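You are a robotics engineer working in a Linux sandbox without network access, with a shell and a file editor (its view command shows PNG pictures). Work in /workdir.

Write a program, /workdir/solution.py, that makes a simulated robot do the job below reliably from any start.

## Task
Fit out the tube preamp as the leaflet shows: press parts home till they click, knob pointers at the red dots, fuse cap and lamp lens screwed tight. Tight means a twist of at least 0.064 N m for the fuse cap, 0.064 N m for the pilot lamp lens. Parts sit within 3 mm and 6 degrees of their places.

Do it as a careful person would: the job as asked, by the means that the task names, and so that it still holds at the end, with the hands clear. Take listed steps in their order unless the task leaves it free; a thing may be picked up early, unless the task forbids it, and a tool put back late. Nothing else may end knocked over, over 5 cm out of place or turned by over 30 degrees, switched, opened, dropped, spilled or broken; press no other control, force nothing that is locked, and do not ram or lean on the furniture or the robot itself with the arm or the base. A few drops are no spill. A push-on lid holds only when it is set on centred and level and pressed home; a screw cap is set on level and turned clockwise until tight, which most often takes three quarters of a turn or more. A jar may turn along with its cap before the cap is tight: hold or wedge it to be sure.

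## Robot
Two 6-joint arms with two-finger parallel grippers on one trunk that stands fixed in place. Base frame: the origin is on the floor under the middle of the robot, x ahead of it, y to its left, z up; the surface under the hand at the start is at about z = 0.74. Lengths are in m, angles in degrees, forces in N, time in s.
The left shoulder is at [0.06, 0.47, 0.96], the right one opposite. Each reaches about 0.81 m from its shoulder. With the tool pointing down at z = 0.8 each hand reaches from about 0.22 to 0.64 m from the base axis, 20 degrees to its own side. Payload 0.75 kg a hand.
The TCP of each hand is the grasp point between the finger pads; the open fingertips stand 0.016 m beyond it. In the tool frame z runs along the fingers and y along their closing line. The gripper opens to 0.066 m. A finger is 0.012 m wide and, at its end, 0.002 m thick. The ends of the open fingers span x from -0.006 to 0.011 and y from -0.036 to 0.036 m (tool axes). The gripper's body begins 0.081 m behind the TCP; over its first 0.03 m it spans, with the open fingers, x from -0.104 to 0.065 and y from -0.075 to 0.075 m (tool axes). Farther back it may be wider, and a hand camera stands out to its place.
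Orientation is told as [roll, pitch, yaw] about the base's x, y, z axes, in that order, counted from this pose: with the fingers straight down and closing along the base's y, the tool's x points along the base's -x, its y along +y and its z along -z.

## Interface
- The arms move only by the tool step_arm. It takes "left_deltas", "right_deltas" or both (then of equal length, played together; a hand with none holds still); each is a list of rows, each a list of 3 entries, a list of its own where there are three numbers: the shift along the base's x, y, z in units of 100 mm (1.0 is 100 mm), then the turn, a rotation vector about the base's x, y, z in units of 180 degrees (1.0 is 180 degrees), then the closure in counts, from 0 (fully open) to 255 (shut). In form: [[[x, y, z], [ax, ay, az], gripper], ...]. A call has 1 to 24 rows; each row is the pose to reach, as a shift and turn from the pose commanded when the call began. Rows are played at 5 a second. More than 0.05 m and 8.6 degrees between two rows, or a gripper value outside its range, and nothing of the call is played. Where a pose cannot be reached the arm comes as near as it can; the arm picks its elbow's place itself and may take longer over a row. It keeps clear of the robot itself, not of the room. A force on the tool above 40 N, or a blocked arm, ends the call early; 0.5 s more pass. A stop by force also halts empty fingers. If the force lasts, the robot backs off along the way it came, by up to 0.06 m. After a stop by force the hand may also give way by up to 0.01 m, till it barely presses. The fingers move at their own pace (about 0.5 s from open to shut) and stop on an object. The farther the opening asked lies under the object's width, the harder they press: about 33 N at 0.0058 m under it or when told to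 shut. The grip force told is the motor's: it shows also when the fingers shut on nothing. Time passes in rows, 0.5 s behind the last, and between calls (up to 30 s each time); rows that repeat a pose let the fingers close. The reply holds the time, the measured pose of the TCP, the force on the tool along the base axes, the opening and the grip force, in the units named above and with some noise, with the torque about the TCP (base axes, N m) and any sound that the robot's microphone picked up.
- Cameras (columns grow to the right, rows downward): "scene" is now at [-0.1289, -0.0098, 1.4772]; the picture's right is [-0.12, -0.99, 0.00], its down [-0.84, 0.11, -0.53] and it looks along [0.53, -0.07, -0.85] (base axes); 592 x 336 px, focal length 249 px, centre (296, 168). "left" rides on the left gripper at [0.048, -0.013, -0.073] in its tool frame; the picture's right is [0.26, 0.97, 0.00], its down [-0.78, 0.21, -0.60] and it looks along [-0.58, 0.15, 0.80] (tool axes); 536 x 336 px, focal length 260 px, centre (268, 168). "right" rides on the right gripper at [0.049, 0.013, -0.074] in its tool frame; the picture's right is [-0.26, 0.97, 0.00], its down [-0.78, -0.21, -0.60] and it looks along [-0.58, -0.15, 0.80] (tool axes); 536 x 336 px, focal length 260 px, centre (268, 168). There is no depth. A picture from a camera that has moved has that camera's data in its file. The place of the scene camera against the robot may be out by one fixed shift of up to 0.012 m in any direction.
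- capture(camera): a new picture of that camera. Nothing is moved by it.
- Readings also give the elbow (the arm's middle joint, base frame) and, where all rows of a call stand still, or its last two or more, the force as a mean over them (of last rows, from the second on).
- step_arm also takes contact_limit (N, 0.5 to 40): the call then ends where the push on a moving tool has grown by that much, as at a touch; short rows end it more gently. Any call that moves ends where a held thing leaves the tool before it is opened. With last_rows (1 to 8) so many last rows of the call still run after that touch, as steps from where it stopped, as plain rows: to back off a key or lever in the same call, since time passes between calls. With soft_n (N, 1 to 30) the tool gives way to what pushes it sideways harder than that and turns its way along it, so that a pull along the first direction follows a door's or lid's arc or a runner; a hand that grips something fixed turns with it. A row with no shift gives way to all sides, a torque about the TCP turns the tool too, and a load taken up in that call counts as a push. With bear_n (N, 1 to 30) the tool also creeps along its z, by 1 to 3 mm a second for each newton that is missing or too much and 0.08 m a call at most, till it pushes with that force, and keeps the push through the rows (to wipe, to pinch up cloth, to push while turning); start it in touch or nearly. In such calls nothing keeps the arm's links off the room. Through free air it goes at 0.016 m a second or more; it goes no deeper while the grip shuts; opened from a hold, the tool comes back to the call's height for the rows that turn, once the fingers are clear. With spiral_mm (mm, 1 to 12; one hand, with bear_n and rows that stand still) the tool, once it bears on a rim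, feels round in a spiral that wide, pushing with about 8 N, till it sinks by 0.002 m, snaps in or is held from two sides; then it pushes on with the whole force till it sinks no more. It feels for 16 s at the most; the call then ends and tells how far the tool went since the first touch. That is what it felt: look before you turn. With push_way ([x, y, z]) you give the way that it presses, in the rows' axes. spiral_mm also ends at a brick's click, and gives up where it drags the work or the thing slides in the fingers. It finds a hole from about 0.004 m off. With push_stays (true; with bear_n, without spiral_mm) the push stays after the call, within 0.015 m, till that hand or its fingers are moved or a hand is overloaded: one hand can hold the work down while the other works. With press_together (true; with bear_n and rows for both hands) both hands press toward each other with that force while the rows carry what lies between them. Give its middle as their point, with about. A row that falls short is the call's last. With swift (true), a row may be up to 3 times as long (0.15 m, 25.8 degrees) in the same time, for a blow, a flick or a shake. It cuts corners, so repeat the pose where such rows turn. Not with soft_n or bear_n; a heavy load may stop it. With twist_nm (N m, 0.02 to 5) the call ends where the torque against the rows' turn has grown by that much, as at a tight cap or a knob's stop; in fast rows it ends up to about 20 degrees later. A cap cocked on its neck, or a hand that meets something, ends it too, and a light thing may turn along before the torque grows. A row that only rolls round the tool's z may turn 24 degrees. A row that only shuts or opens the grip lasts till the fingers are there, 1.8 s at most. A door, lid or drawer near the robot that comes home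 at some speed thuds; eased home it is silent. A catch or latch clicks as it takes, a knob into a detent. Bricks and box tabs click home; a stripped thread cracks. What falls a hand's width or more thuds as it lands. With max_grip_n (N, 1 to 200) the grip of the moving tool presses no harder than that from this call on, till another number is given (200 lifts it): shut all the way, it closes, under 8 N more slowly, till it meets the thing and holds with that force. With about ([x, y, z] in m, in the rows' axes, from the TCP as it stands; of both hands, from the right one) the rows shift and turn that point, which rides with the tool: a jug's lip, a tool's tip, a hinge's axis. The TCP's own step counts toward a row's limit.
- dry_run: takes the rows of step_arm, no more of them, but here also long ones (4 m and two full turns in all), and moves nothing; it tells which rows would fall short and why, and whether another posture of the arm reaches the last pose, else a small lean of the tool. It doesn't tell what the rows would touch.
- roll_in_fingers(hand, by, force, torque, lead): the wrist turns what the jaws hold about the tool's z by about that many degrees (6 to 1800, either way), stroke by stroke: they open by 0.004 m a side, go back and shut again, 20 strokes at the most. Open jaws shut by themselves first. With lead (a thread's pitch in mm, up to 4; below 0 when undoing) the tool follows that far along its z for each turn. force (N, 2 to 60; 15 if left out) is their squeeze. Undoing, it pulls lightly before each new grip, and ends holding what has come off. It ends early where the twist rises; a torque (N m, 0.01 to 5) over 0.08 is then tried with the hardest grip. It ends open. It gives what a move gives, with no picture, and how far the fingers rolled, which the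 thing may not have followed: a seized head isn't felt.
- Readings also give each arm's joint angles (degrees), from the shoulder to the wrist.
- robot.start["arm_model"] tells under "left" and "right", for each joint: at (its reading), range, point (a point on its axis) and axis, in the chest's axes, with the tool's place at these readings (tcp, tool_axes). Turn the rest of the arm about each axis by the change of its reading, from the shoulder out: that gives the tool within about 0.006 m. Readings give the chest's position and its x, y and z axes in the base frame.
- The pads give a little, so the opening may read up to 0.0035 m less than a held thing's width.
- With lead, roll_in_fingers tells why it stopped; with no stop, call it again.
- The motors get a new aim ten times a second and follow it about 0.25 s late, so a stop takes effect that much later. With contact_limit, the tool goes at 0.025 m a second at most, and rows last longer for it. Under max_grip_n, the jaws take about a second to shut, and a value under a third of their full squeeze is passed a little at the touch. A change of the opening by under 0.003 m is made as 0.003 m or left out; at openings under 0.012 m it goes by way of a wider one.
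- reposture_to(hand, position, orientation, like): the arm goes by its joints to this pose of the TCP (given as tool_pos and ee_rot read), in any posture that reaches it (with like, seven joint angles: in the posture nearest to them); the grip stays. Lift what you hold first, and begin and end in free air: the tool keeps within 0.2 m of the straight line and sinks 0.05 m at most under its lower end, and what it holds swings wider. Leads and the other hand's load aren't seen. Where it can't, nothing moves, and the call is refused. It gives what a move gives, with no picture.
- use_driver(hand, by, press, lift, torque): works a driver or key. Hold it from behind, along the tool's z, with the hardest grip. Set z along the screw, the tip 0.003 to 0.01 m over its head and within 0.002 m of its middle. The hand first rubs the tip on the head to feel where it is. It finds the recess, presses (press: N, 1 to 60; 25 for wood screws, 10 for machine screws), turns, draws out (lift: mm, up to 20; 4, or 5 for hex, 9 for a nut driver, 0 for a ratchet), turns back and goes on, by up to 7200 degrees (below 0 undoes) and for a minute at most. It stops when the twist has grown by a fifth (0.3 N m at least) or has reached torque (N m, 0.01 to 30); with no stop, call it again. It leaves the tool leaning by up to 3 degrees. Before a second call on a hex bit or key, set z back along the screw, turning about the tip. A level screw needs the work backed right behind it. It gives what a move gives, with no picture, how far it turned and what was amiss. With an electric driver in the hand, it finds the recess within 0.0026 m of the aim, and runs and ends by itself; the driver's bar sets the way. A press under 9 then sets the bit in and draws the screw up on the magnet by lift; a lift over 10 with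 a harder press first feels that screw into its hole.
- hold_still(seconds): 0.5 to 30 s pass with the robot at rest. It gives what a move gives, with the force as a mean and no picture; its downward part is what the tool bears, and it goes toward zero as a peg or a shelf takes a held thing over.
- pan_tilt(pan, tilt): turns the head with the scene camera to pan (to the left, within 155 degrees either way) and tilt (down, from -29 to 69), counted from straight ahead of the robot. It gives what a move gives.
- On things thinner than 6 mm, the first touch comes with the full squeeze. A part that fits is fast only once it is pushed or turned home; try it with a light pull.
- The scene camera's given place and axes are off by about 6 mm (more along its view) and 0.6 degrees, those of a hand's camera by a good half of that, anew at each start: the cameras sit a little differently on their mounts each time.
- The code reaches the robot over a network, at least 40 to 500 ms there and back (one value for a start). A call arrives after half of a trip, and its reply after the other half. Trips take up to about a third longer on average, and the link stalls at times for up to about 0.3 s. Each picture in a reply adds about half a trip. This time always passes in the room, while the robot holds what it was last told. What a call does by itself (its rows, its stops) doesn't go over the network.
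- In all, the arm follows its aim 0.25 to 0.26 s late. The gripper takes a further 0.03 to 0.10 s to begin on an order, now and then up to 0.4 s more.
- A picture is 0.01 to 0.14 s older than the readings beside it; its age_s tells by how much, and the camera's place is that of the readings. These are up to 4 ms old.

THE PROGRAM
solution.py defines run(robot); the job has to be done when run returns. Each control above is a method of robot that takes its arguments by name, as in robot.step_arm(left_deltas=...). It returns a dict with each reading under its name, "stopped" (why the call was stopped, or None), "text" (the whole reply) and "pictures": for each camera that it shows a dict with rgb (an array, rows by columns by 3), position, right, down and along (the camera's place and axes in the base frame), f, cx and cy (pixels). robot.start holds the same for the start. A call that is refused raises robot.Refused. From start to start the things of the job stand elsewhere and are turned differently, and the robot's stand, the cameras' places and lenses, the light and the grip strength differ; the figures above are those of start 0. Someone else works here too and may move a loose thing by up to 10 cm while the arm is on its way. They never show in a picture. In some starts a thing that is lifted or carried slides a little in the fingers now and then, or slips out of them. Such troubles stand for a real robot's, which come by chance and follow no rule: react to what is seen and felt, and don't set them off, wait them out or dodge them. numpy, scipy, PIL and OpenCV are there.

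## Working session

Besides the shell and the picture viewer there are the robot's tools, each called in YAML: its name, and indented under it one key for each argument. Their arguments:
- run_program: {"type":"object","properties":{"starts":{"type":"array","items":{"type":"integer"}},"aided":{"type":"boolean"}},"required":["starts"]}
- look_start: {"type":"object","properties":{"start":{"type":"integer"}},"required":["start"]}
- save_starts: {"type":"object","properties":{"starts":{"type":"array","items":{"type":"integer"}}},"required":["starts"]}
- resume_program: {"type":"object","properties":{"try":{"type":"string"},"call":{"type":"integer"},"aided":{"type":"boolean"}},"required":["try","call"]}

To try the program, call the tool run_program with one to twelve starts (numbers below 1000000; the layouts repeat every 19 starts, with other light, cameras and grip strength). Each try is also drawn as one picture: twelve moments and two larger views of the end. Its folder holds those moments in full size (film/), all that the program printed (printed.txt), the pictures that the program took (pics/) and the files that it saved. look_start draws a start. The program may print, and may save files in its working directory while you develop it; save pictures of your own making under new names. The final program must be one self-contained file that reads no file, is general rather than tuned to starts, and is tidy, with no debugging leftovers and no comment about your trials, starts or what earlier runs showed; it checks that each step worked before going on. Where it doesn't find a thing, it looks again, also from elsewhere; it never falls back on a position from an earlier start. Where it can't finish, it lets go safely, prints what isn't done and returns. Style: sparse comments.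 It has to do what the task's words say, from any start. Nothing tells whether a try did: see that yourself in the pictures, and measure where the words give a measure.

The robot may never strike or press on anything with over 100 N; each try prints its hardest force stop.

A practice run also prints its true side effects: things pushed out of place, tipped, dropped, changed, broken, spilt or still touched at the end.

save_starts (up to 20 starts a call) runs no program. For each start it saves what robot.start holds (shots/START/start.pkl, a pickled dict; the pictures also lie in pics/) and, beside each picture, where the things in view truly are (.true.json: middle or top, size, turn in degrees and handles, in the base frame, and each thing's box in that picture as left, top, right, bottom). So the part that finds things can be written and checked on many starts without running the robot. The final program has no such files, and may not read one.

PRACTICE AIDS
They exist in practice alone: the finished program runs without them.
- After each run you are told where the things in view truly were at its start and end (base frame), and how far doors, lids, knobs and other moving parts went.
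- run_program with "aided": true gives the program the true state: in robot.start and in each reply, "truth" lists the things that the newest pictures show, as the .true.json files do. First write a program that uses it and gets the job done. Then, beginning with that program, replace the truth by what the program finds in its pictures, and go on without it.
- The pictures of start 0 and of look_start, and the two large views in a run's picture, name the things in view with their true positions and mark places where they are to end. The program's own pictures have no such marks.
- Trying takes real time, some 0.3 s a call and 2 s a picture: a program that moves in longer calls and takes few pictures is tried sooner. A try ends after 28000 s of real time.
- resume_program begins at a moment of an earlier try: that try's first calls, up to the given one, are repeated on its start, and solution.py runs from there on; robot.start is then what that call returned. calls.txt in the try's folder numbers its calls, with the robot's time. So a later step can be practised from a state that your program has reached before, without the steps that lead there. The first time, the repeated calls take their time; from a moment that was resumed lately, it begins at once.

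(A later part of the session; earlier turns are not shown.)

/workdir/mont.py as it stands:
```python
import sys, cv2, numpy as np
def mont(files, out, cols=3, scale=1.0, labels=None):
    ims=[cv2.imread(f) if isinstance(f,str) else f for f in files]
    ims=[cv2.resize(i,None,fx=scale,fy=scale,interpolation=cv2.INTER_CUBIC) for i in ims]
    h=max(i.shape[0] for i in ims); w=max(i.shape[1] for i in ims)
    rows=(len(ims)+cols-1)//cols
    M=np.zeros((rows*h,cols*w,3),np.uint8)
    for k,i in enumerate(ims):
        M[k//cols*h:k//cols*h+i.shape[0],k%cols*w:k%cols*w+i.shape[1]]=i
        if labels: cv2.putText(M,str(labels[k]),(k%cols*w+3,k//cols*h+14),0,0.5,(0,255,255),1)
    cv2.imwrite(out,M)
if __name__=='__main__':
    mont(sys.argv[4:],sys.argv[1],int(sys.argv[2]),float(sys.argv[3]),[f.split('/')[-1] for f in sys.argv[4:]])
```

View /workdir/v/a.png

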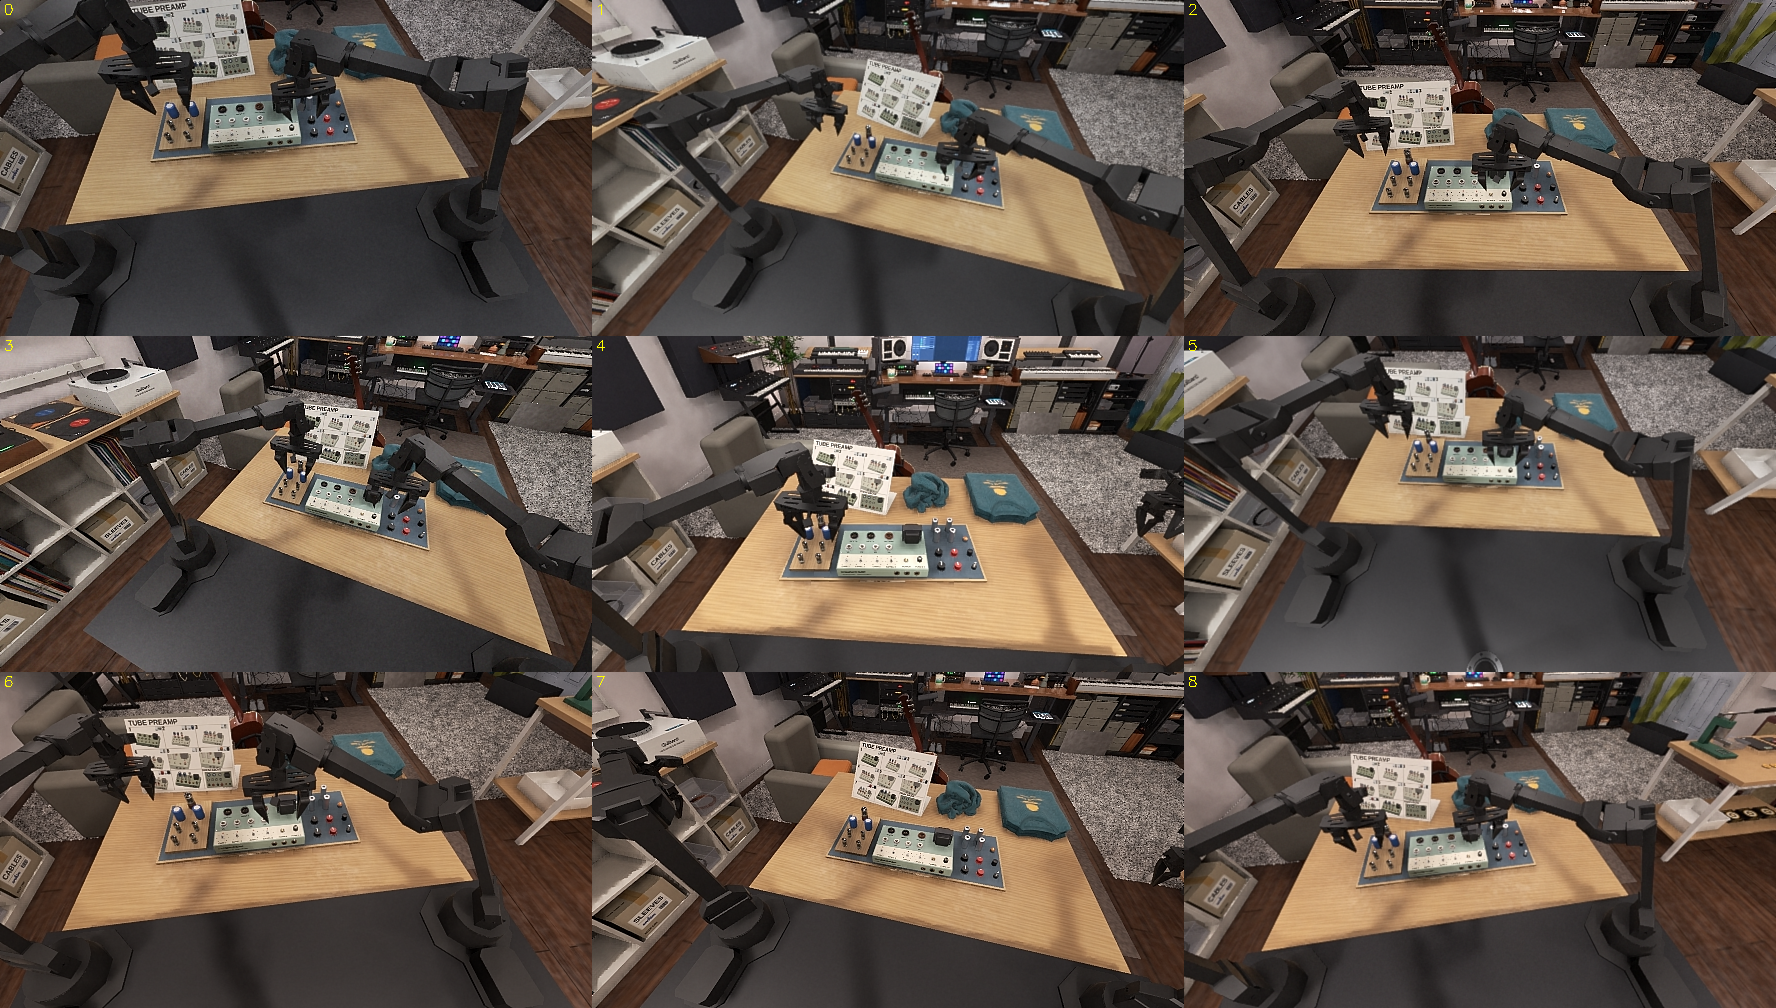

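View /workdir/v/b.png

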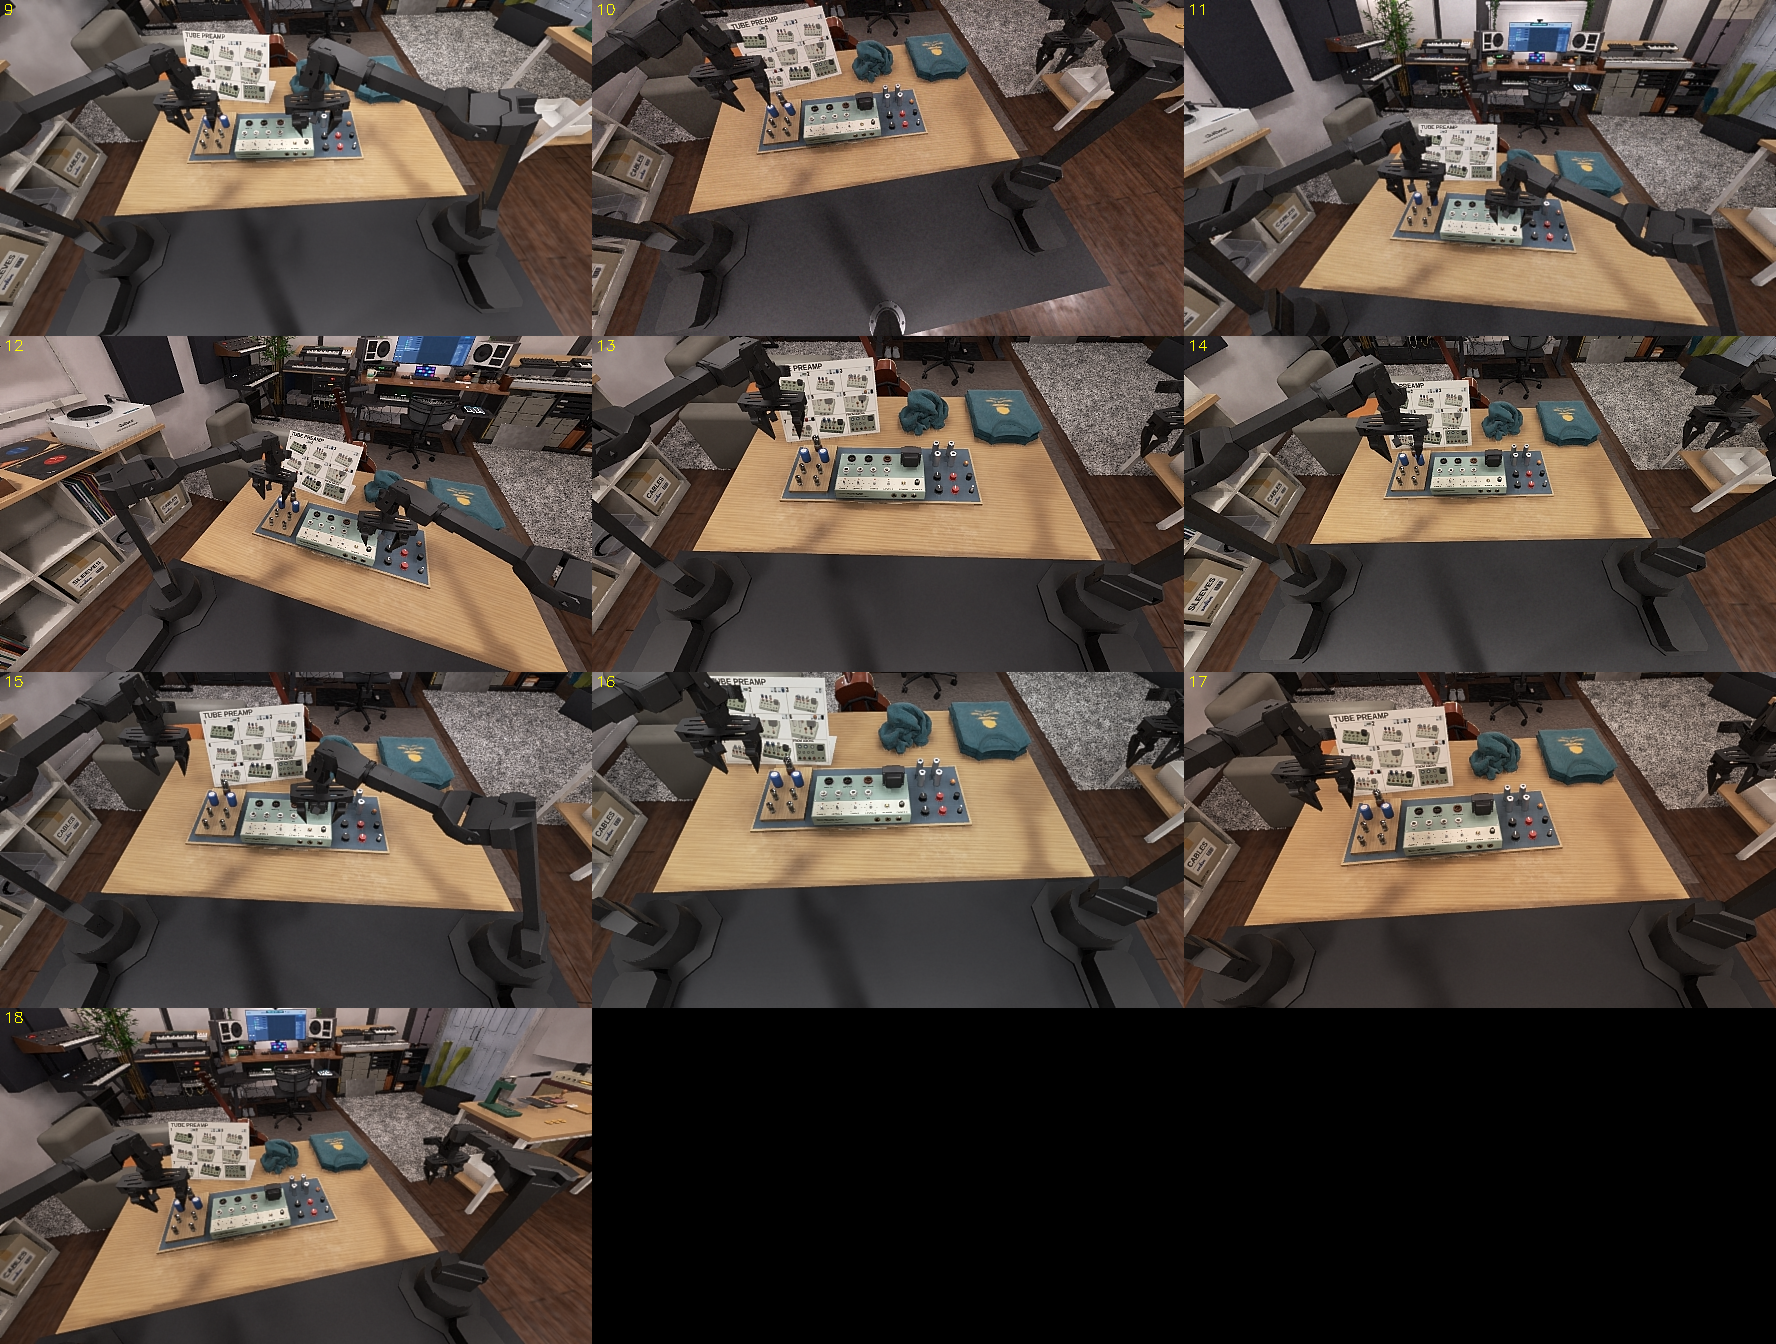

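```bash
cd /workdir; python3 -c "
import json,pickle,numpy as np
for i in range(19):
    t=json.load(open(f'shots/{i}/pics/000_scene.true.json'))['things']
    c=[x for x in t if x['name']=='preamp chassis'][0]
    a=np.radians(c['yaw']+90); R=np.array([[np.cos(a),np.sin(a)],[-np.sin(a),np.cos(a)]])
    s=pickle.load(open(f'shots/{i}/start.pkl','rb'))
    print(i,c['centre'],c['yaw'],s['left_tool_pos'],s['right_tool_pos'],s['left_ee_rot'],s['right_ee_rot'],[ (k,round(p['f'])) for k,p in s['pictures'].items()], s['pictures']['scene']['position'],s['head pan, tilt'])
    print('    ',' '.join('%s(%.0f,%.0f|%.0f)'%(x['name'][:2],*(1000*R@(np.array(x['centre'][:2])-c['centre'][:2])),x['yaw']-c['yaw']) for x in t[1:]))
    for x in t:
        if 'fuse' in x['name'] or 'lens' in x['name']: print(x)
"
```

```text
0 [0.519, 0.061, 0.808] -91.0 [0.2886, 0.2052, 1.1046] [0.34, -0.0891, 0.9899] [0.7, 0.5, -0.1] [-0.7, 0.5, 0.2] [('scene', 249), ('right', 260), ('left', 260)] [-0.1289 -0.0098  1.4772] [-7.1, 57.7]
     sm(-40,299|0) tu(151,-215|0) sm(-40,234|0) tu(151,-275|0) sm(20,299|0) tu(89,-215|0) sm(20,234|0) tu(89,-275|0) in(90,305|0) in(90,230|0) la(152,268|0) ga(16,-216|0) le(16,-276|0) ga(-49,-216|0) le(-49,-276|0)
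1 [0.525, 0.053, 0.808] -90.0 [0.4128, 0.3652, 1.0119] [0.3405, -0.0906, 0.9898] [0.3, 0.8, -0.1] [-0.7, 0.5, 0.2] [('scene', 215), ('right', 260), ('left', 260)] [-0.1201  0.0225  1.4901] [14.5, 48.9]
     sm(-38,301|0) tu(149,-215|0) sm(-39,236|0) tu(149,-275|0) sm(22,300|0) tu(87,-215|0) sm(21,235|0) tu(87,-275|0) in(92,305|0) in(91,230|0) la(154,268|0) ga(14,-215|0) le(14,-275|0) ga(-51,-214|0) le(-51,-274|0)
2 [0.529, 0.05, 0.808] -90.0 [0.458, 0.332, 1.0175] [0.3482, -0.0521, 0.9892] [0.2, 0.8, -0.2] [-0.8, 0.6, 0.2] [('scene', 244), ('right', 260), ('left', 260)] [-1.1170e-01  8.0000e-04  1.4987e+00] [0.4, 43.6]
     sm(-40,300|0) tu(150,-215|0) sm(-40,235|0) tu(150,-275|0) sm(20,300|0) tu(88,-215|0) sm(20,235|0) tu(88,-275|0) in(90,305|0) in(90,230|0) la(153,268|0) ga(15,-215|0) le(15,-275|0) ga(-50,-215|0) le(-50,-275|0)
3 [0.539, 0.056, 0.808] -88.0 [0.3526, 0.224, 1.0584] [0.3465, -0.0646, 1.018] [0.5, 0.7, -0.1] [-0.8, 0.5, 0.2] [('scene', 205), ('right', 260), ('left', 260)] [-0.1242  0.0344  1.4901] [22.5, 48.9]
     sm(-40,300|0) tu(151,-215|0) sm(-40,235|0) tu(150,-275|0) sm(20,299|0) tu(89,-215|0) sm(20,234|0) tu(88,-275|0) in(90,305|0) in(90,230|0) la(153,268|0) ga(16,-215|0) le(15,-275|0) ga(-50,-215|0) le(-50,-275|0)
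4 [0.525, 0.057, 0.808] -87.0 [0.2984, 0.1904, 1.0933] [0.3766, -0.6482, 1.0649] [0.6, 0.6, -0.1] [0.7, 1.5, -0.2] [('scene', 248), ('right', 260), ('left', 260)] [-0.1062  0.0056  1.5096] [3.2, 37.3]
     ce(-52,-335|0) sm(-38,300|0) tu(149,-216|0) sm(-39,235|0) tu(149,-276|0) sm(22,299|0) tu(87,-216|0) sm(21,234|0) tu(87,-276|0) in(91,305|0) in(91,230|0) la(154,267|0) ga(14,-215|0) le(14,-275|0) ga(-51,-215|0)
{'name': 'ceramic fuse', 'centre': [0.491, -0.28, 0.768], 'size': [0.006, 0.006, 0.032], 'yaw': -87.0, 'tilt': 0, 'foot_top_z': [0.752, 0.784]}
5 [0.529, 0.05, 0.808] -90.0 [0.4087, 0.313, 1.033] [0.3494, -0.0438, 0.9889] [0.4, 0.8, -0.1] [-0.9, 0.5, 0.1] [('scene', 205), ('right', 260), ('left', 260)] [-0.1274  0.0044  1.4781] [3.1, 57.0]
     sm(-40,300|0) tu(150,-215|0) sm(-40,235|0) tu(150,-275|0) sm(20,300|0) tu(88,-215|0) sm(20,235|0) tu(88,-275|0) in(90,305|0) in(90,230|0) la(153,268|0) ga(15,-215|0) le(15,-275|0) ga(-50,-215|0) le(-50,-275|0)
6 [0.529, 0.05, 0.808] -90.0 [0.4476, 0.3526, 1.0309] [0.2877, -0.0225, 1.0668] [0.3, 0.8, -0.1] [-0.9, 0.5, 0.3] [('scene', 253), ('right', 260), ('left', 260)] [-0.1204 -0.011   1.487 ] [-7.2, 51.0]
     sm(-40,300|0) tu(150,-215|0) sm(-40,235|0) tu(150,-275|0) sm(20,300|0) tu(88,-215|0) sm(20,235|0) tu(88,-275|0) in(90,305|0) in(90,230|0) la(153,268|0) ga(15,-215|0) le(15,-275|0) ga(-50,-215|0) le(-50,-275|0)
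7 [0.529, 0.05, 0.808] -90.0 [0.2645, 0.7695, 1.0623] [0.3723, -0.6516, 0.9819] [-1.4, 0.9, 0.2] [0.8, 1.4, -0.2] [('scene', 221), ('right', 260), ('left', 260)] [-0.1162  0.0216  1.4955] [13.4, 45.6]
     sm(-40,300|0) tu(150,-215|0) sm(-40,235|0) tu(150,-275|0) sm(20,300|0) tu(88,-215|0) sm(20,235|0) tu(88,-275|0) in(90,305|0) in(90,230|0) la(153,268|0) ga(15,-215|0) le(15,-275|0) ga(-50,-215|0) le(-50,-275|0)
8 [0.515, 0.029, 0.808] -90.0 [0.3424, 0.2388, 1.044] [0.3403, -0.0911, 1.0256] [0.5, 0.7, -0.1] [-0.7, 0.8, 0.2] [('scene', 220), ('right', 260), ('left', 260)] [-0.1148 -0.0155  1.4956] [-9.5, 45.5]
     ce(-51,-335|0) sm(-39,300|0) tu(150,-216|0) sm(-39,235|0) tu(150,-276|0) sm(21,300|0) tu(88,-215|0) sm(21,235|0) tu(88,-275|0) in(91,305|0) in(91,230|0) la(154,267|0) ga(15,-215|0) le(15,-275|0) ga(-50,-215|0)
{'name': 'ceramic fuse', 'centre': [0.464, -0.306, 0.768], 'size': [0.006, 0.006, 0.032], 'yaw': -90.0, 'tilt': 0, 'foot_top_z': [0.752, 0.784]}
9 [0.528, 0.061, 0.808] -92.0 [0.3351, 0.2492, 1.0401] [0.281, -0.064, 1.0576] [0.5, 0.5, -0.2] [-0.8, 0.3, 0.1] [('scene', 218), ('right', 260), ('left', 260)] [-0.1251 -0.0055  1.4807] [-3.8, 55.2]
     sm(-40,301|0) tu(150,-215|0) sm(-39,236|0) tu(149,-275|0) sm(21,300|0) tu(88,-215|0) sm(20,235|0) tu(87,-275|0) in(90,305|0) in(90,230|0) la(154,268|0) ga(14,-215|0) le(14,-275|0) ga(-51,-215|0) le(-51,-275|0)
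10 [0.533, 0.064, 0.808] -92.0 [0.3354, 0.2492, 1.0909] [0.3772, -0.6466, 1.0483] [0.6, 0.6, -0.1] [0.8, 1.5, -0.2] [('scene', 204), ('right', 260), ('left', 260)] [-0.1324 -0.0139  1.4744] [-10.5, 59.8]
     sm(-40,300|0) tu(151,-215|0) sm(-40,235|0) tu(152,-275|0) sm(20,300|0) tu(90,-215|0) sm(20,235|0) tu(90,-275|0) in(89,305|0) in(90,230|0) la(153,268|0) ga(16,-215|0) le(17,-275|0) ga(-49,-215|0) le(-48,-275|0)
11 [0.529, 0.05, 0.808] -90.0 [0.2928, 0.1987, 1.1151] [0.3487, -0.0453, 0.9898] [0.6, 0.5, -0.2] [-0.7, 0.4, 0.1] [('scene', 221), ('right', 260), ('left', 260)] [-0.1053  0.0097  1.5124] [5.5, 35.7]
     sm(-40,300|0) tu(150,-215|0) sm(-40,235|0) tu(150,-275|0) sm(20,300|0) tu(88,-215|0) sm(20,235|0) tu(88,-275|0) in(90,305|0) in(90,230|0) la(153,268|0) ga(15,-215|0) le(15,-275|0) ga(-50,-215|0) le(-50,-275|0)
12 [0.529, 0.06, 0.808] -92.0 [0.3819, 0.2821, 1.0447] [0.345, -0.07, 0.9892] [0.4, 0.8, -0.1] [-0.8, 0.6, 0.2] [('scene', 218), ('right', 260), ('left', 260)] [-0.115   0.0314  1.502 ] [18.8, 41.7]
     sm(-39,300|0) tu(150,-216|0) sm(-40,235|0) tu(150,-275|0) sm(21,300|0) tu(88,-215|0) sm(20,235|0) tu(88,-275|0) in(90,304|0) in(90,229|0) la(154,268|0) ga(15,-216|0) le(15,-276|0) ga(-51,-215|0) le(-50,-275|0)
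13 [0.529, 0.05, 0.808] -90.0 [0.4089, 0.2868, 1.0653] [0.3739, -0.6525, 1.0519] [0.3, 0.8, -0.2] [0.9, 1.4, -0.2] [('scene', 254), ('right', 260), ('left', 260)] [-0.1226  0.0024  1.4833] [1.7, 53.4]
     sm(-40,300|0) tu(150,-215|0) sm(-40,235|0) tu(150,-275|0) sm(20,300|0) tu(88,-215|0) sm(20,235|0) tu(88,-275|0) in(90,305|0) in(90,230|0) la(153,268|0) ga(15,-215|0) le(15,-275|0) ga(-50,-215|0) le(-50,-275|0)
14 [0.529, 0.05, 0.808] -90.0 [0.2922, 0.1995, 1.101] [0.3741, -0.6527, 1.0605] [0.6, 0.6, -0.1] [0.8, 1.4, -0.2] [('scene', 210), ('right', 260), ('left', 260)] [-0.1247 -0.0022  1.4809] [-1.5, 55.0]
     sm(-40,300|0) tu(150,-215|0) sm(-40,235|0) tu(150,-275|0) sm(20,300|0) tu(88,-215|0) sm(20,235|0) tu(88,-275|0) in(90,305|0) in(90,230|0) la(153,268|0) ga(15,-215|0) le(15,-275|0) ga(-50,-215|0) le(-50,-275|0)
15 [0.523, 0.064, 0.808] -91.0 [0.4067, 0.3518, 1.0877] [0.3493, -0.0441, 0.9893] [0.2, 0.7, 0.0] [-0.8, 0.5, 0.3] [('scene', 256), ('right', 260), ('left', 260)] [-0.1207  0.0045  1.4858] [3.0, 51.7]
     sm(-41,300|0) tu(151,-214|0) sm(-41,235|0) tu(151,-274|0) sm(19,300|0) tu(89,-214|0) sm(19,235|0) tu(89,-274|0) in(89,306|0) in(89,231|0) la(152,269|0) ga(16,-215|0) le(16,-275|0) ga(-49,-215|0) le(-49,-275|0)
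16 [0.529, 0.05, 0.808] -90.0 [0.3608, 0.2956, 1.0697] [0.3736, -0.6528, 1.0425] [0.5, 0.6, -0.1] [0.8, 1.4, -0.2] [('scene', 271), ('right', 260), ('left', 260)] [-0.1263 -0.0036  1.4793] [-2.5, 56.2]
     sm(-40,300|0) tu(150,-215|0) sm(-40,235|0) tu(150,-275|0) sm(20,300|0) tu(88,-215|0) sm(20,235|0) tu(88,-275|0) in(90,305|0) in(90,230|0) la(153,268|0) ga(15,-215|0) le(15,-275|0) ga(-50,-215|0) le(-50,-275|0)
17 [0.52, 0.058, 0.808] -88.0 [0.3564, 0.3046, 1.0625] [0.3769, -0.6461, 1.0325] [0.3, 0.7, -0.1] [0.8, 1.3, -0.2] [('scene', 271), ('right', 260), ('left', 260)] [-0.1194 -0.0051  1.4875] [-3.4, 50.6]
     sm(-40,301|0) tu(150,-215|0) sm(-40,236|0) tu(149,-275|0) sm(20,300|0) tu(88,-215|0) sm(20,235|0) tu(87,-275|0) in(91,305|0) in(90,230|0) la(153,268|0) ga(15,-215|0) le(14,-275|0) ga(-51,-214|0) le(-51,-274|0)
18 [0.539, 0.055, 0.808] -89.0 [0.3394, 0.2436, 1.08] [0.3732, -0.6496, 0.9801] [0.4, 0.7, -0.1] [0.8, 1.4, -0.1] [('scene', 215), ('right', 260), ('left', 260)] [-0.1102 -0.0194  1.5049] [-11.3, 39.9]
     sm(-38,301|0) tu(148,-216|0) sm(-38,236|0) tu(148,-276|0) sm(22,301|0) tu(86,-216|0) sm(22,236|0) tu(86,-276|0) in(92,304|0) in(92,229|0) la(156,267|0) ga(13,-214|0) le(13,-274|0) ga(-52,-214|0) le(-52,-274|0)
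```

look_start:
  start: 4

```text
time_s: 0.0
left_tool_pos: [0.2984, 0.1904, 1.0933]
left_ee_rot: [0.6, 0.6, -0.1]
left_contact_force: [-0.1, -0.3, 0.2]
left_torque: [-0.01, 0.02, -0.01]
left_width: 0.066
left_grasp_force: 0.1
left_joint angles: [49.5, 2.5, 0.0, 80.6, 0.1, 97.8, 49.4]
left_elbow: [0.1072, 0.4151, 1.2569]
right_tool_pos: [0.3766, -0.6482, 1.0649]
right_ee_rot: [0.7, 1.5, -0.2]
right_contact_force: [-0.1, 0.1, -1.2]
right_torque: [-0.03, -0.1, 0.0]
right_width: 0.066
right_grasp_force: 0.1
right_joint angles: [-29.3, 1.9, 0.0, 86.9, -0.2, 92.9, -29.2]
right_elbow: [0.1199, -0.504, 1.2579]
chest position: [-0.0001, 0.0001, 0.96]
chest axes: [[1.0, -0.0002, 0.0], [0.0002, 1.0, 0.0], [0.0, 0.0, 1.0]]
head pan, tilt: [3.2, 37.3]
pictures: runs/002_start4/pics/000_scene.png, runs/002_start4/pics/000_right.png, runs/002_start4/pics/000_left.png
```

```bash
cd /workdir; cat > lib0.py <<'E'
import numpy as np, cv2, pickle
from scipy.spatial.transform import Rotation as Rot
R0=np.diag([-1.,1,-1])
def rpy(r,p,y): return Rot.from_euler('xyz',[r,p,y],degrees=True).as_matrix()@R0
class Arm:
    def __init__(s,robot,side):
        s.r=robot; s.side=side; s.last=robot.start; s.g=0
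        s.p,s.R=s.read()
    def read(s):
        return np.array(s.last[s.side+'_tool_pos']), rpy(*s.last[s.side+'_ee_rot'])
    def rows(s,rows,**kw):
        s.last=s.r.step_arm(**{s.side+'_deltas':rows},**kw); return s.last
    def go(s,p=None,R=None,g=None,step=0.04,astep=8,hold=1,**kw):
        p=s.p if p is None else np.array(p,float); R=s.R if R is None else R
        if g is not None: s.g=g
        d=p-s.p; rv=Rot.from_matrix(R@s.R.T).as_rotvec()
        n=max(1,int(np.ceil(max(np.linalg.norm(d)/step,np.degrees(np.linalg.norm(rv))/astep))))
        k=0
        while k<n:
            m=min(n-k,24-hold)
            rows=[[(d*i/n*10).tolist(),(rv*i/n/np.pi).tolist(),s.g] for i in range(1,m+1)]
            k+=m
            if k==n: rows+=[rows[-1]]*hold
            s.rows(rows,**kw)
        s.p,s.R=p,R
        return s.last
E
cat lib0.py > solution.py; cat >> solution.py <<'E'
def run(robot):
    L=Arm(robot,'left'); R=Arm(robot,'right')
    log=[]
    def cap(c):
        r=robot.capture(camera=c); log.append(r); return r
    r=R.go([0.35,-0.35,1.0],rpy(0,0,0)); print(r['text'], r.keys(), r['pictures'].keys())
    r=L.go([0.55,0.3,1.0],rpy(0,-30,0)); print(r['text'])
    r=cap('left'); print(r['text'],r.keys())
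    for p in ([0.66,0.3,0.98],[0.72,0.33,0.98],[0.72,0.25,0.98],[0.72,0.17,0.98],[0.69,0.17,0.9],[0.69,0.25,0.9],[0.69,0.33,0.9]):
        r=L.go(p,rpy(0,-30,-10)); print(r['text']); cap('left')
    L.go([0.45,0.35,1.0],rpy(0,0,0))
    pickle.dump(log,open('log.pkl','wb'))
E
```

```text
(no output)
```

run_program:
  starts: [2]
  aided: true

```text
start 2: the program ran to its end; ended at 16 s after 18 calls; force stops 0; side effects: none; picture: runs/003_start2/film.png
truly, at the start (base frame, m): preamp chassis middle [0.529, 0.05, 0.808], turned -90.0 degrees; small vacuum tube middle [0.489, 0.35, 0.788], turned -90.0 degrees; tube shield middle [0.679, -0.165, 0.783], turned -90.0 degrees; small vacuum tube middle [0.489, 0.285, 0.788], turned -90.0 degrees; tube shield middle [0.679, -0.225, 0.783], turned -90.0 degrees; small vacuum tube middle [0.549, 0.35, 0.788], turned -90.0 degrees; tube shield middle [0.617, -0.165, 0.783], turned -90.0 degrees; small vacuum tube middle [0.549, 0.285, 0.788], turned -90.0 degrees; tube shield middle [0.617, -0.225, 0.783], turned -90.0 degrees; input transformer middle [0.619, 0.355, 0.788], turned -90.0 degrees; input transformer middle [0.619, 0.28, 0.788], turned -90.0 degrees; large rectifier tube middle [0.682, 0.318, 0.8], turned -90.0 degrees; gain knob middle [0.544, -0.165, 0.761], turned -90.0 degrees; level knob middle [0.544, -0.225, 0.761], turned -90.0 degrees; gain knob middle [0.479, -0.165, 0.761], turned -90.0 degrees; level knob middle [0.479, -0.225, 0.761], turned -90.0 degrees
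truly, at the end (base frame, m): preamp chassis middle [0.529, 0.05, 0.808], turned -90.0 degrees; ceramic fuse middle [0.479, -0.285, 0.768], turned -90.0 degrees; small vacuum tube middle [0.489, 0.35, 0.788], turned -90.0 degrees; tube shield middle [0.679, -0.165, 0.783], turned -90.0 degrees; small vacuum tube middle [0.489, 0.285, 0.788], turned -90.0 degrees; tube shield middle [0.679, -0.225, 0.783], turned -90.0 degrees; small vacuum tube middle [0.549, 0.35, 0.788], turned -90.0 degrees; tube shield middle [0.617, -0.165, 0.783], turned -90.0 degrees; small vacuum tube middle [0.549, 0.285, 0.788], turned -90.0 degrees; tube shield middle [0.617, -0.225, 0.783], turned -90.0 degrees; input transformer middle [0.619, 0.355, 0.788], turned -90.0 degrees; input transformer middle [0.619, 0.28, 0.788], turned -90.0 degrees; large rectifier tube middle [0.682, 0.318, 0.8], turned -90.0 degrees; gain knob middle [0.544, -0.165, 0.761], turned -90.0 degrees; level knob middle [0.544, -0.225, 0.761], turned -90.0 degrees; gain knob middle [0.479, -0.165, 0.761], turned -90.0 degrees
out the tool's z of: [170.0, -170.0]
chest position: [0.0001, 0.0001, 0.9599]
chest axes: [[1.0, 0.0, 0.0], [0.0, 1.0, 0.0], [0.0, 0.0, 1.0]]
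head pan, tilt: [0.4, 43.6]
time_s: 10.6
left_tool_pos: [0.6854, 0.3173, 0.8805]
left_ee_rot: [-0.3, -28.7, -10.0]
left_contact_force: [23.1, -5.3, -3.2]
left_torque: [-0.03, 0.24, 0.04]
left_width: 0.066
left_grasp_force: 0.1
left_joint angles: [14.3, 45.8, 0.0, 57.8, -2.4, 47.8, 5.2]
left_elbow: [0.3093, 0.4072, 1.126]
right_tool_pos: [0.349, -0.3505, 1.0034]
right_ee_rot: [0.4, 0.5, 0.0]
right_contact_force: [5.5, 2.7, 0.8]
right_torque: [-0.08, 0.07, -0.01]
right_width: 0.066
right_grasp_force: 0.0
right_joint angles: [22.1, -7.4, 0.0, 109.4, 0.6, 78.4, 21.9]
right_elbow: [0.0792, -0.4621, 1.2648]
left joints allow a turn about the tool's z of: [180.0, -170.0]
chest position: [0.0001, 0.0001, 0.9599]
chest axes: [[1.0, 0.0, 0.0], [0.0, 1.0, 0.0], [0.0, 0.0, 1.0]]
head pan, tilt: [0.4, 43.6]
time_s: 11.9
left_tool_pos: [0.6839, 0.3978, 0.8794]
left_ee_rot: [-0.6, -28.5, -9.7]
left_contact_force: [21.4, -2.4, -2.8]
left_torque: [0.15, 0.34, -0.01]
left_width: 0.066
left_grasp_force: 0.1
left_joint angles: [5.8, 42.3, 0.0, 64.5, 3.4, 44.9, -5.8]
left_elbow: [0.3051, 0.4451, 1.1421]
right_tool_pos: [0.349, -0.3505, 1.0034]
right_ee_rot: [0.5, 0.5, 0.0]
right_contact_force: [6.3, 2.5, 1.1]
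right_torque: [-0.12, 0.07, -0.01]
right_width: 0.066
right_grasp_force: 0.1
right_joint angles: [22.1, -7.5, 0.0, 109.4, 0.6, 78.4, 21.9]
right_elbow: [0.0792, -0.4621, 1.2648]
left joints allow a turn about the tool's z of: [170.0, -180.0]
chest position: [0.0001, 0.0001, 0.9599]
chest axes: [[1.0, 0.0, 0.0], [0.0, 1.0, 0.0], [0.0, 0.0, 1.0]]
head pan, tilt: [0.4, 43.6]
time_s: 13.4
left_tool_pos: [0.6832, 0.4781, 0.8814]
left_ee_rot: [-1.0, -28.7, -9.4]
left_contact_force: [6.0, 0.2, -5.1]
left_torque: [0.15, -0.29, 0.07]
left_width: 0.066
left_grasp_force: 0.1
left_joint angles: [-2.9, 41.5, 0.0, 65.8, 9.7, 45.2, -17.7]
left_elbow: [0.3029, 0.482, 1.1451]
right_tool_pos: [0.3489, -0.3505, 1.0034]
right_ee_rot: [0.5, 0.5, 0.0]
right_contact_force: [5.9, 2.7, 0.9]
right_torque: [-0.11, 0.07, 0.0]
right_width: 0.066
right_grasp_force: 0.1
right_joint angles: [22.1, -7.5, 0.0, 109.4, 0.6, 78.4, 21.9]
right_elbow: [0.0792, -0.4621, 1.2648]
left joints allow a turn about the tool's z of: [150.0, -190.0]
chest position: [0.0001, 0.0001, 0.9599]
chest axes: [[1.0, 0.0, 0.0], [0.0, 1.0, 0.0], [0.0, 0.0, 1.0]]
head pan, tilt: [0.4, 43.6]
```

```bash
cd /workdir; ls -R runs/003_start2; cat runs/003_start2/calls.txt; grep -v -E "^(chest|head|right_)" runs/003_start2/printed.txt | head -90
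```

```text
runs/003_start2:
calls.txt
film
film.png
log.pkl
pics
printed.txt
solution.py

runs/003_start2/film:
00_0s.png
01_0s.png
02_5s.png
03_5s.png
04_5s.png
05_11s.png
06_11s.png
07_16s.png
08_16s.png
09_16s.png
10_16s.png
11_16s.png

runs/003_start2/pics:
000_left.json
000_left.png
000_right.json
000_right.png
000_scene.json
000_scene.png
003_left.json
003_left.png
006_left.json
006_left.png
008_left.json
008_left.png
010_left.json
010_left.png
012_left.json
012_left.png
015_left.json
015_left.png
017_left.json
017_left.png
019_left.json
019_left.png
1 2.4 s step_arm
2 4.0 s step_arm
3 4.0 s capture
4 5.5 s step_arm
5 5.5 s capture
6 7.1 s step_arm
7 7.2 s capture
8 8.0 s step_arm
9 8.1 s capture
10 8.9 s step_arm
11 9.0 s capture
12 10.6 s step_arm
13 10.7 s capture
14 11.9 s step_arm
15 12.0 s capture
16 13.4 s step_arm
17 13.5 s capture
18 15.7 s step_arm
time_s: 2.4
left_tool_pos: [0.4579, 0.3322, 1.0175]
left_ee_rot: [0.2, 0.8, -0.1]
left_contact_force: [1.9, 0.2, 0.8]
left_torque: [0.09, 0.07, -0.02]
left_width: 0.066
left_grasp_force: 0.0
left_joint angles: [19.1, 12.9, 0.0, 81.4, 0.1, 86.7, 18.9]
left_elbow: [0.178, 0.429, 1.2388]
right joints allow a turn about the tool's z of: [150.0, -190.0]
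time_s: 4.0
left_tool_pos: [0.5498, 0.3013, 1.0039]
left_ee_rot: [0.0, -30.3, 0.0]
left_contact_force: [-0.1, 0.8, 4.8]
left_torque: [0.04, 0.25, 0.04]
left_width: 0.066
left_grasp_force: 0.0
left_joint angles: [23.4, 14.0, 0.0, 87.6, -14.9, 51.2, 30.0]
left_elbow: [0.18, 0.4179, 1.2369]
left joints allow a turn about the tool's z of: [200.0, -140.0]
taken dict_keys(['stopped', 'text', 'taken', 'truth', 'pictures'])
time_s: 5.5
left_tool_pos: [0.6587, 0.3016, 0.9767]
left_ee_rot: [-0.2, -30.0, -9.8]
left_contact_force: [-16.4, 5.2, -3.3]
left_torque: [0.0, -0.3, 0.01]
left_width: 0.066
left_grasp_force: 0.0
left_joint angles: [16.7, 35.6, 0.0, 58.1, -3.9, 56.6, 8.1]
left_elbow: [0.2738, 0.406, 1.169]
left joints allow a turn about the tool's z of: [180.0, -160.0]
time_s: 7.1
left_tool_pos: [0.7193, 0.3307, 0.9737]
left_ee_rot: [-0.4, -29.7, -9.7]
left_contact_force: [-13.9, 3.2, -1.1]
left_torque: [0.08, -0.26, 0.06]
left_width: 0.066
left_grasp_force: 0.1
left_joint angles: [12.2, 57.3, 0.0, 18.2, -0.9, 74.9, 2.3]
left_elbow: [0.3381, 0.41, 1.072]
left joints allow a turn about the tool's z of: [170.0, -170.0]
time_s: 8.0
left_tool_pos: [0.719, 0.325, 0.9759]
left_ee_rot: [-0.5, -30.0, -10.1]
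left_contact_force: [-7.0, 1.8, 1.4]
left_torque: [-0.12, -0.1, -0.04]
left_width: 0.066
left_grasp_force: 0.0
left_joint angles: [12.7, 58.0, 0.0, 16.5, -0.9, 75.6, 2.4]
left_elbow: [0.3391, 0.4071, 1.0691]
left hand out of reach, approached as far as the arm can: row 1 (row 1: the arm is stretched; short by 0.022 m and 0.0 degrees)
left joints allow a turn about the tool's z of: [170.0, -170.0]
time_s: 8.9
left_tool_pos: [0.7166, 0.3145, 0.9756]
left_ee_rot: [-0.4, -30.0, -10.2]
left_contact_force: [-1.4, 0.2, 3.1]
left_torque: [0.0, 0.3, -0.04]
left_width: 0.066
left_grasp_force: 0.1
left_joint angles: [13.7, 58.1, 0.0, 16.4, -1.4, 75.6, 3.4]
left_elbow: [0.3379, 0.402, 1.068]
left hand out of reach, approached as far as the arm can: row 1 (row 1: the arm is stretched; short by 0.031 m and 0.0 degrees)
left joints allow a turn about the tool's z of: [170.0, -170.0]
time_s: 10.6
left_tool_pos: [0.6854, 0.3173, 0.8805]
left_ee_rot: [-0.3, -28.7, -10.0]
left_contact_force: [23.1, -5.3, -3.2]
left_torque: [-0.03, 0.24, 0.04]
left_width: 0.066
left_grasp_force: 0.1
left_joint angles: [14.3, 45.8, 0.0, 57.8, -2.4, 47.8, 5.2]
left_elbow: [0.3093, 0.4072, 1.126]
left joints allow a turn about the tool's z of: [180.0, -170.0]
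time_s: 11.9
left_tool_pos: [0.6839, 0.3978, 0.8794]
left_ee_rot: [-0.6, -28.5, -9.7]
left_contact_force: [21.4, -2.4, -2.8]
left_torque: [0.15, 0.34, -0.01]
left_width: 0.066
left_grasp_force: 0.1
left_joint angles: [5.8, 42.3, 0.0, 64.5, 3.4, 44.9, -5.8]
left_elbow: [0.3051, 0.4451, 1.1421]
left joints allow a turn about the tool's z of: [170.0, -180.0]
time_s: 13.4
left_tool_pos: [0.6832, 0.4781, 0.8814]
left_ee_rot: [-1.0, -28.7, -9.4]
left_contact_force: [6.0, 0.2, -5.1]
left_torque: [0.15, -0.29, 0.07]
left_width: 0.066
left_grasp_force: 0.1
```

View /workdir/runs/003_start2/film.png

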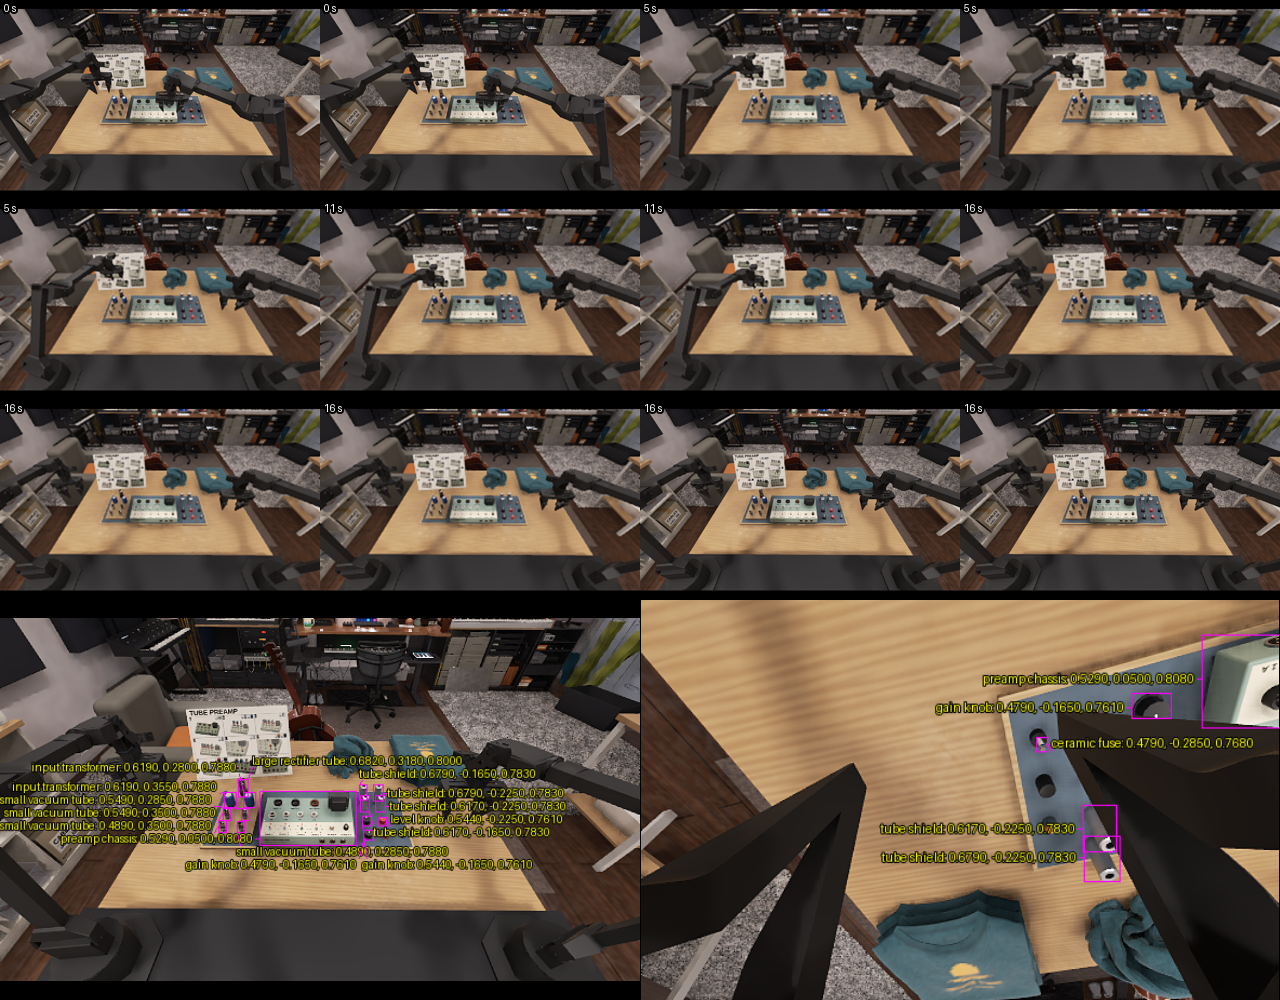

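```bash
cd /workdir; python3 -c "
from mont import *
import glob
fs=[f'runs/003_start2/pics/{i:03d}_left.png' for i in (3,6,8,15)]
ims=[cv2.rotate(cv2.imread(f),cv2.ROTATE_180) for f in fs]
mont(ims,'v/a.png',2,1.8)
"
```

```text
(no output)
```

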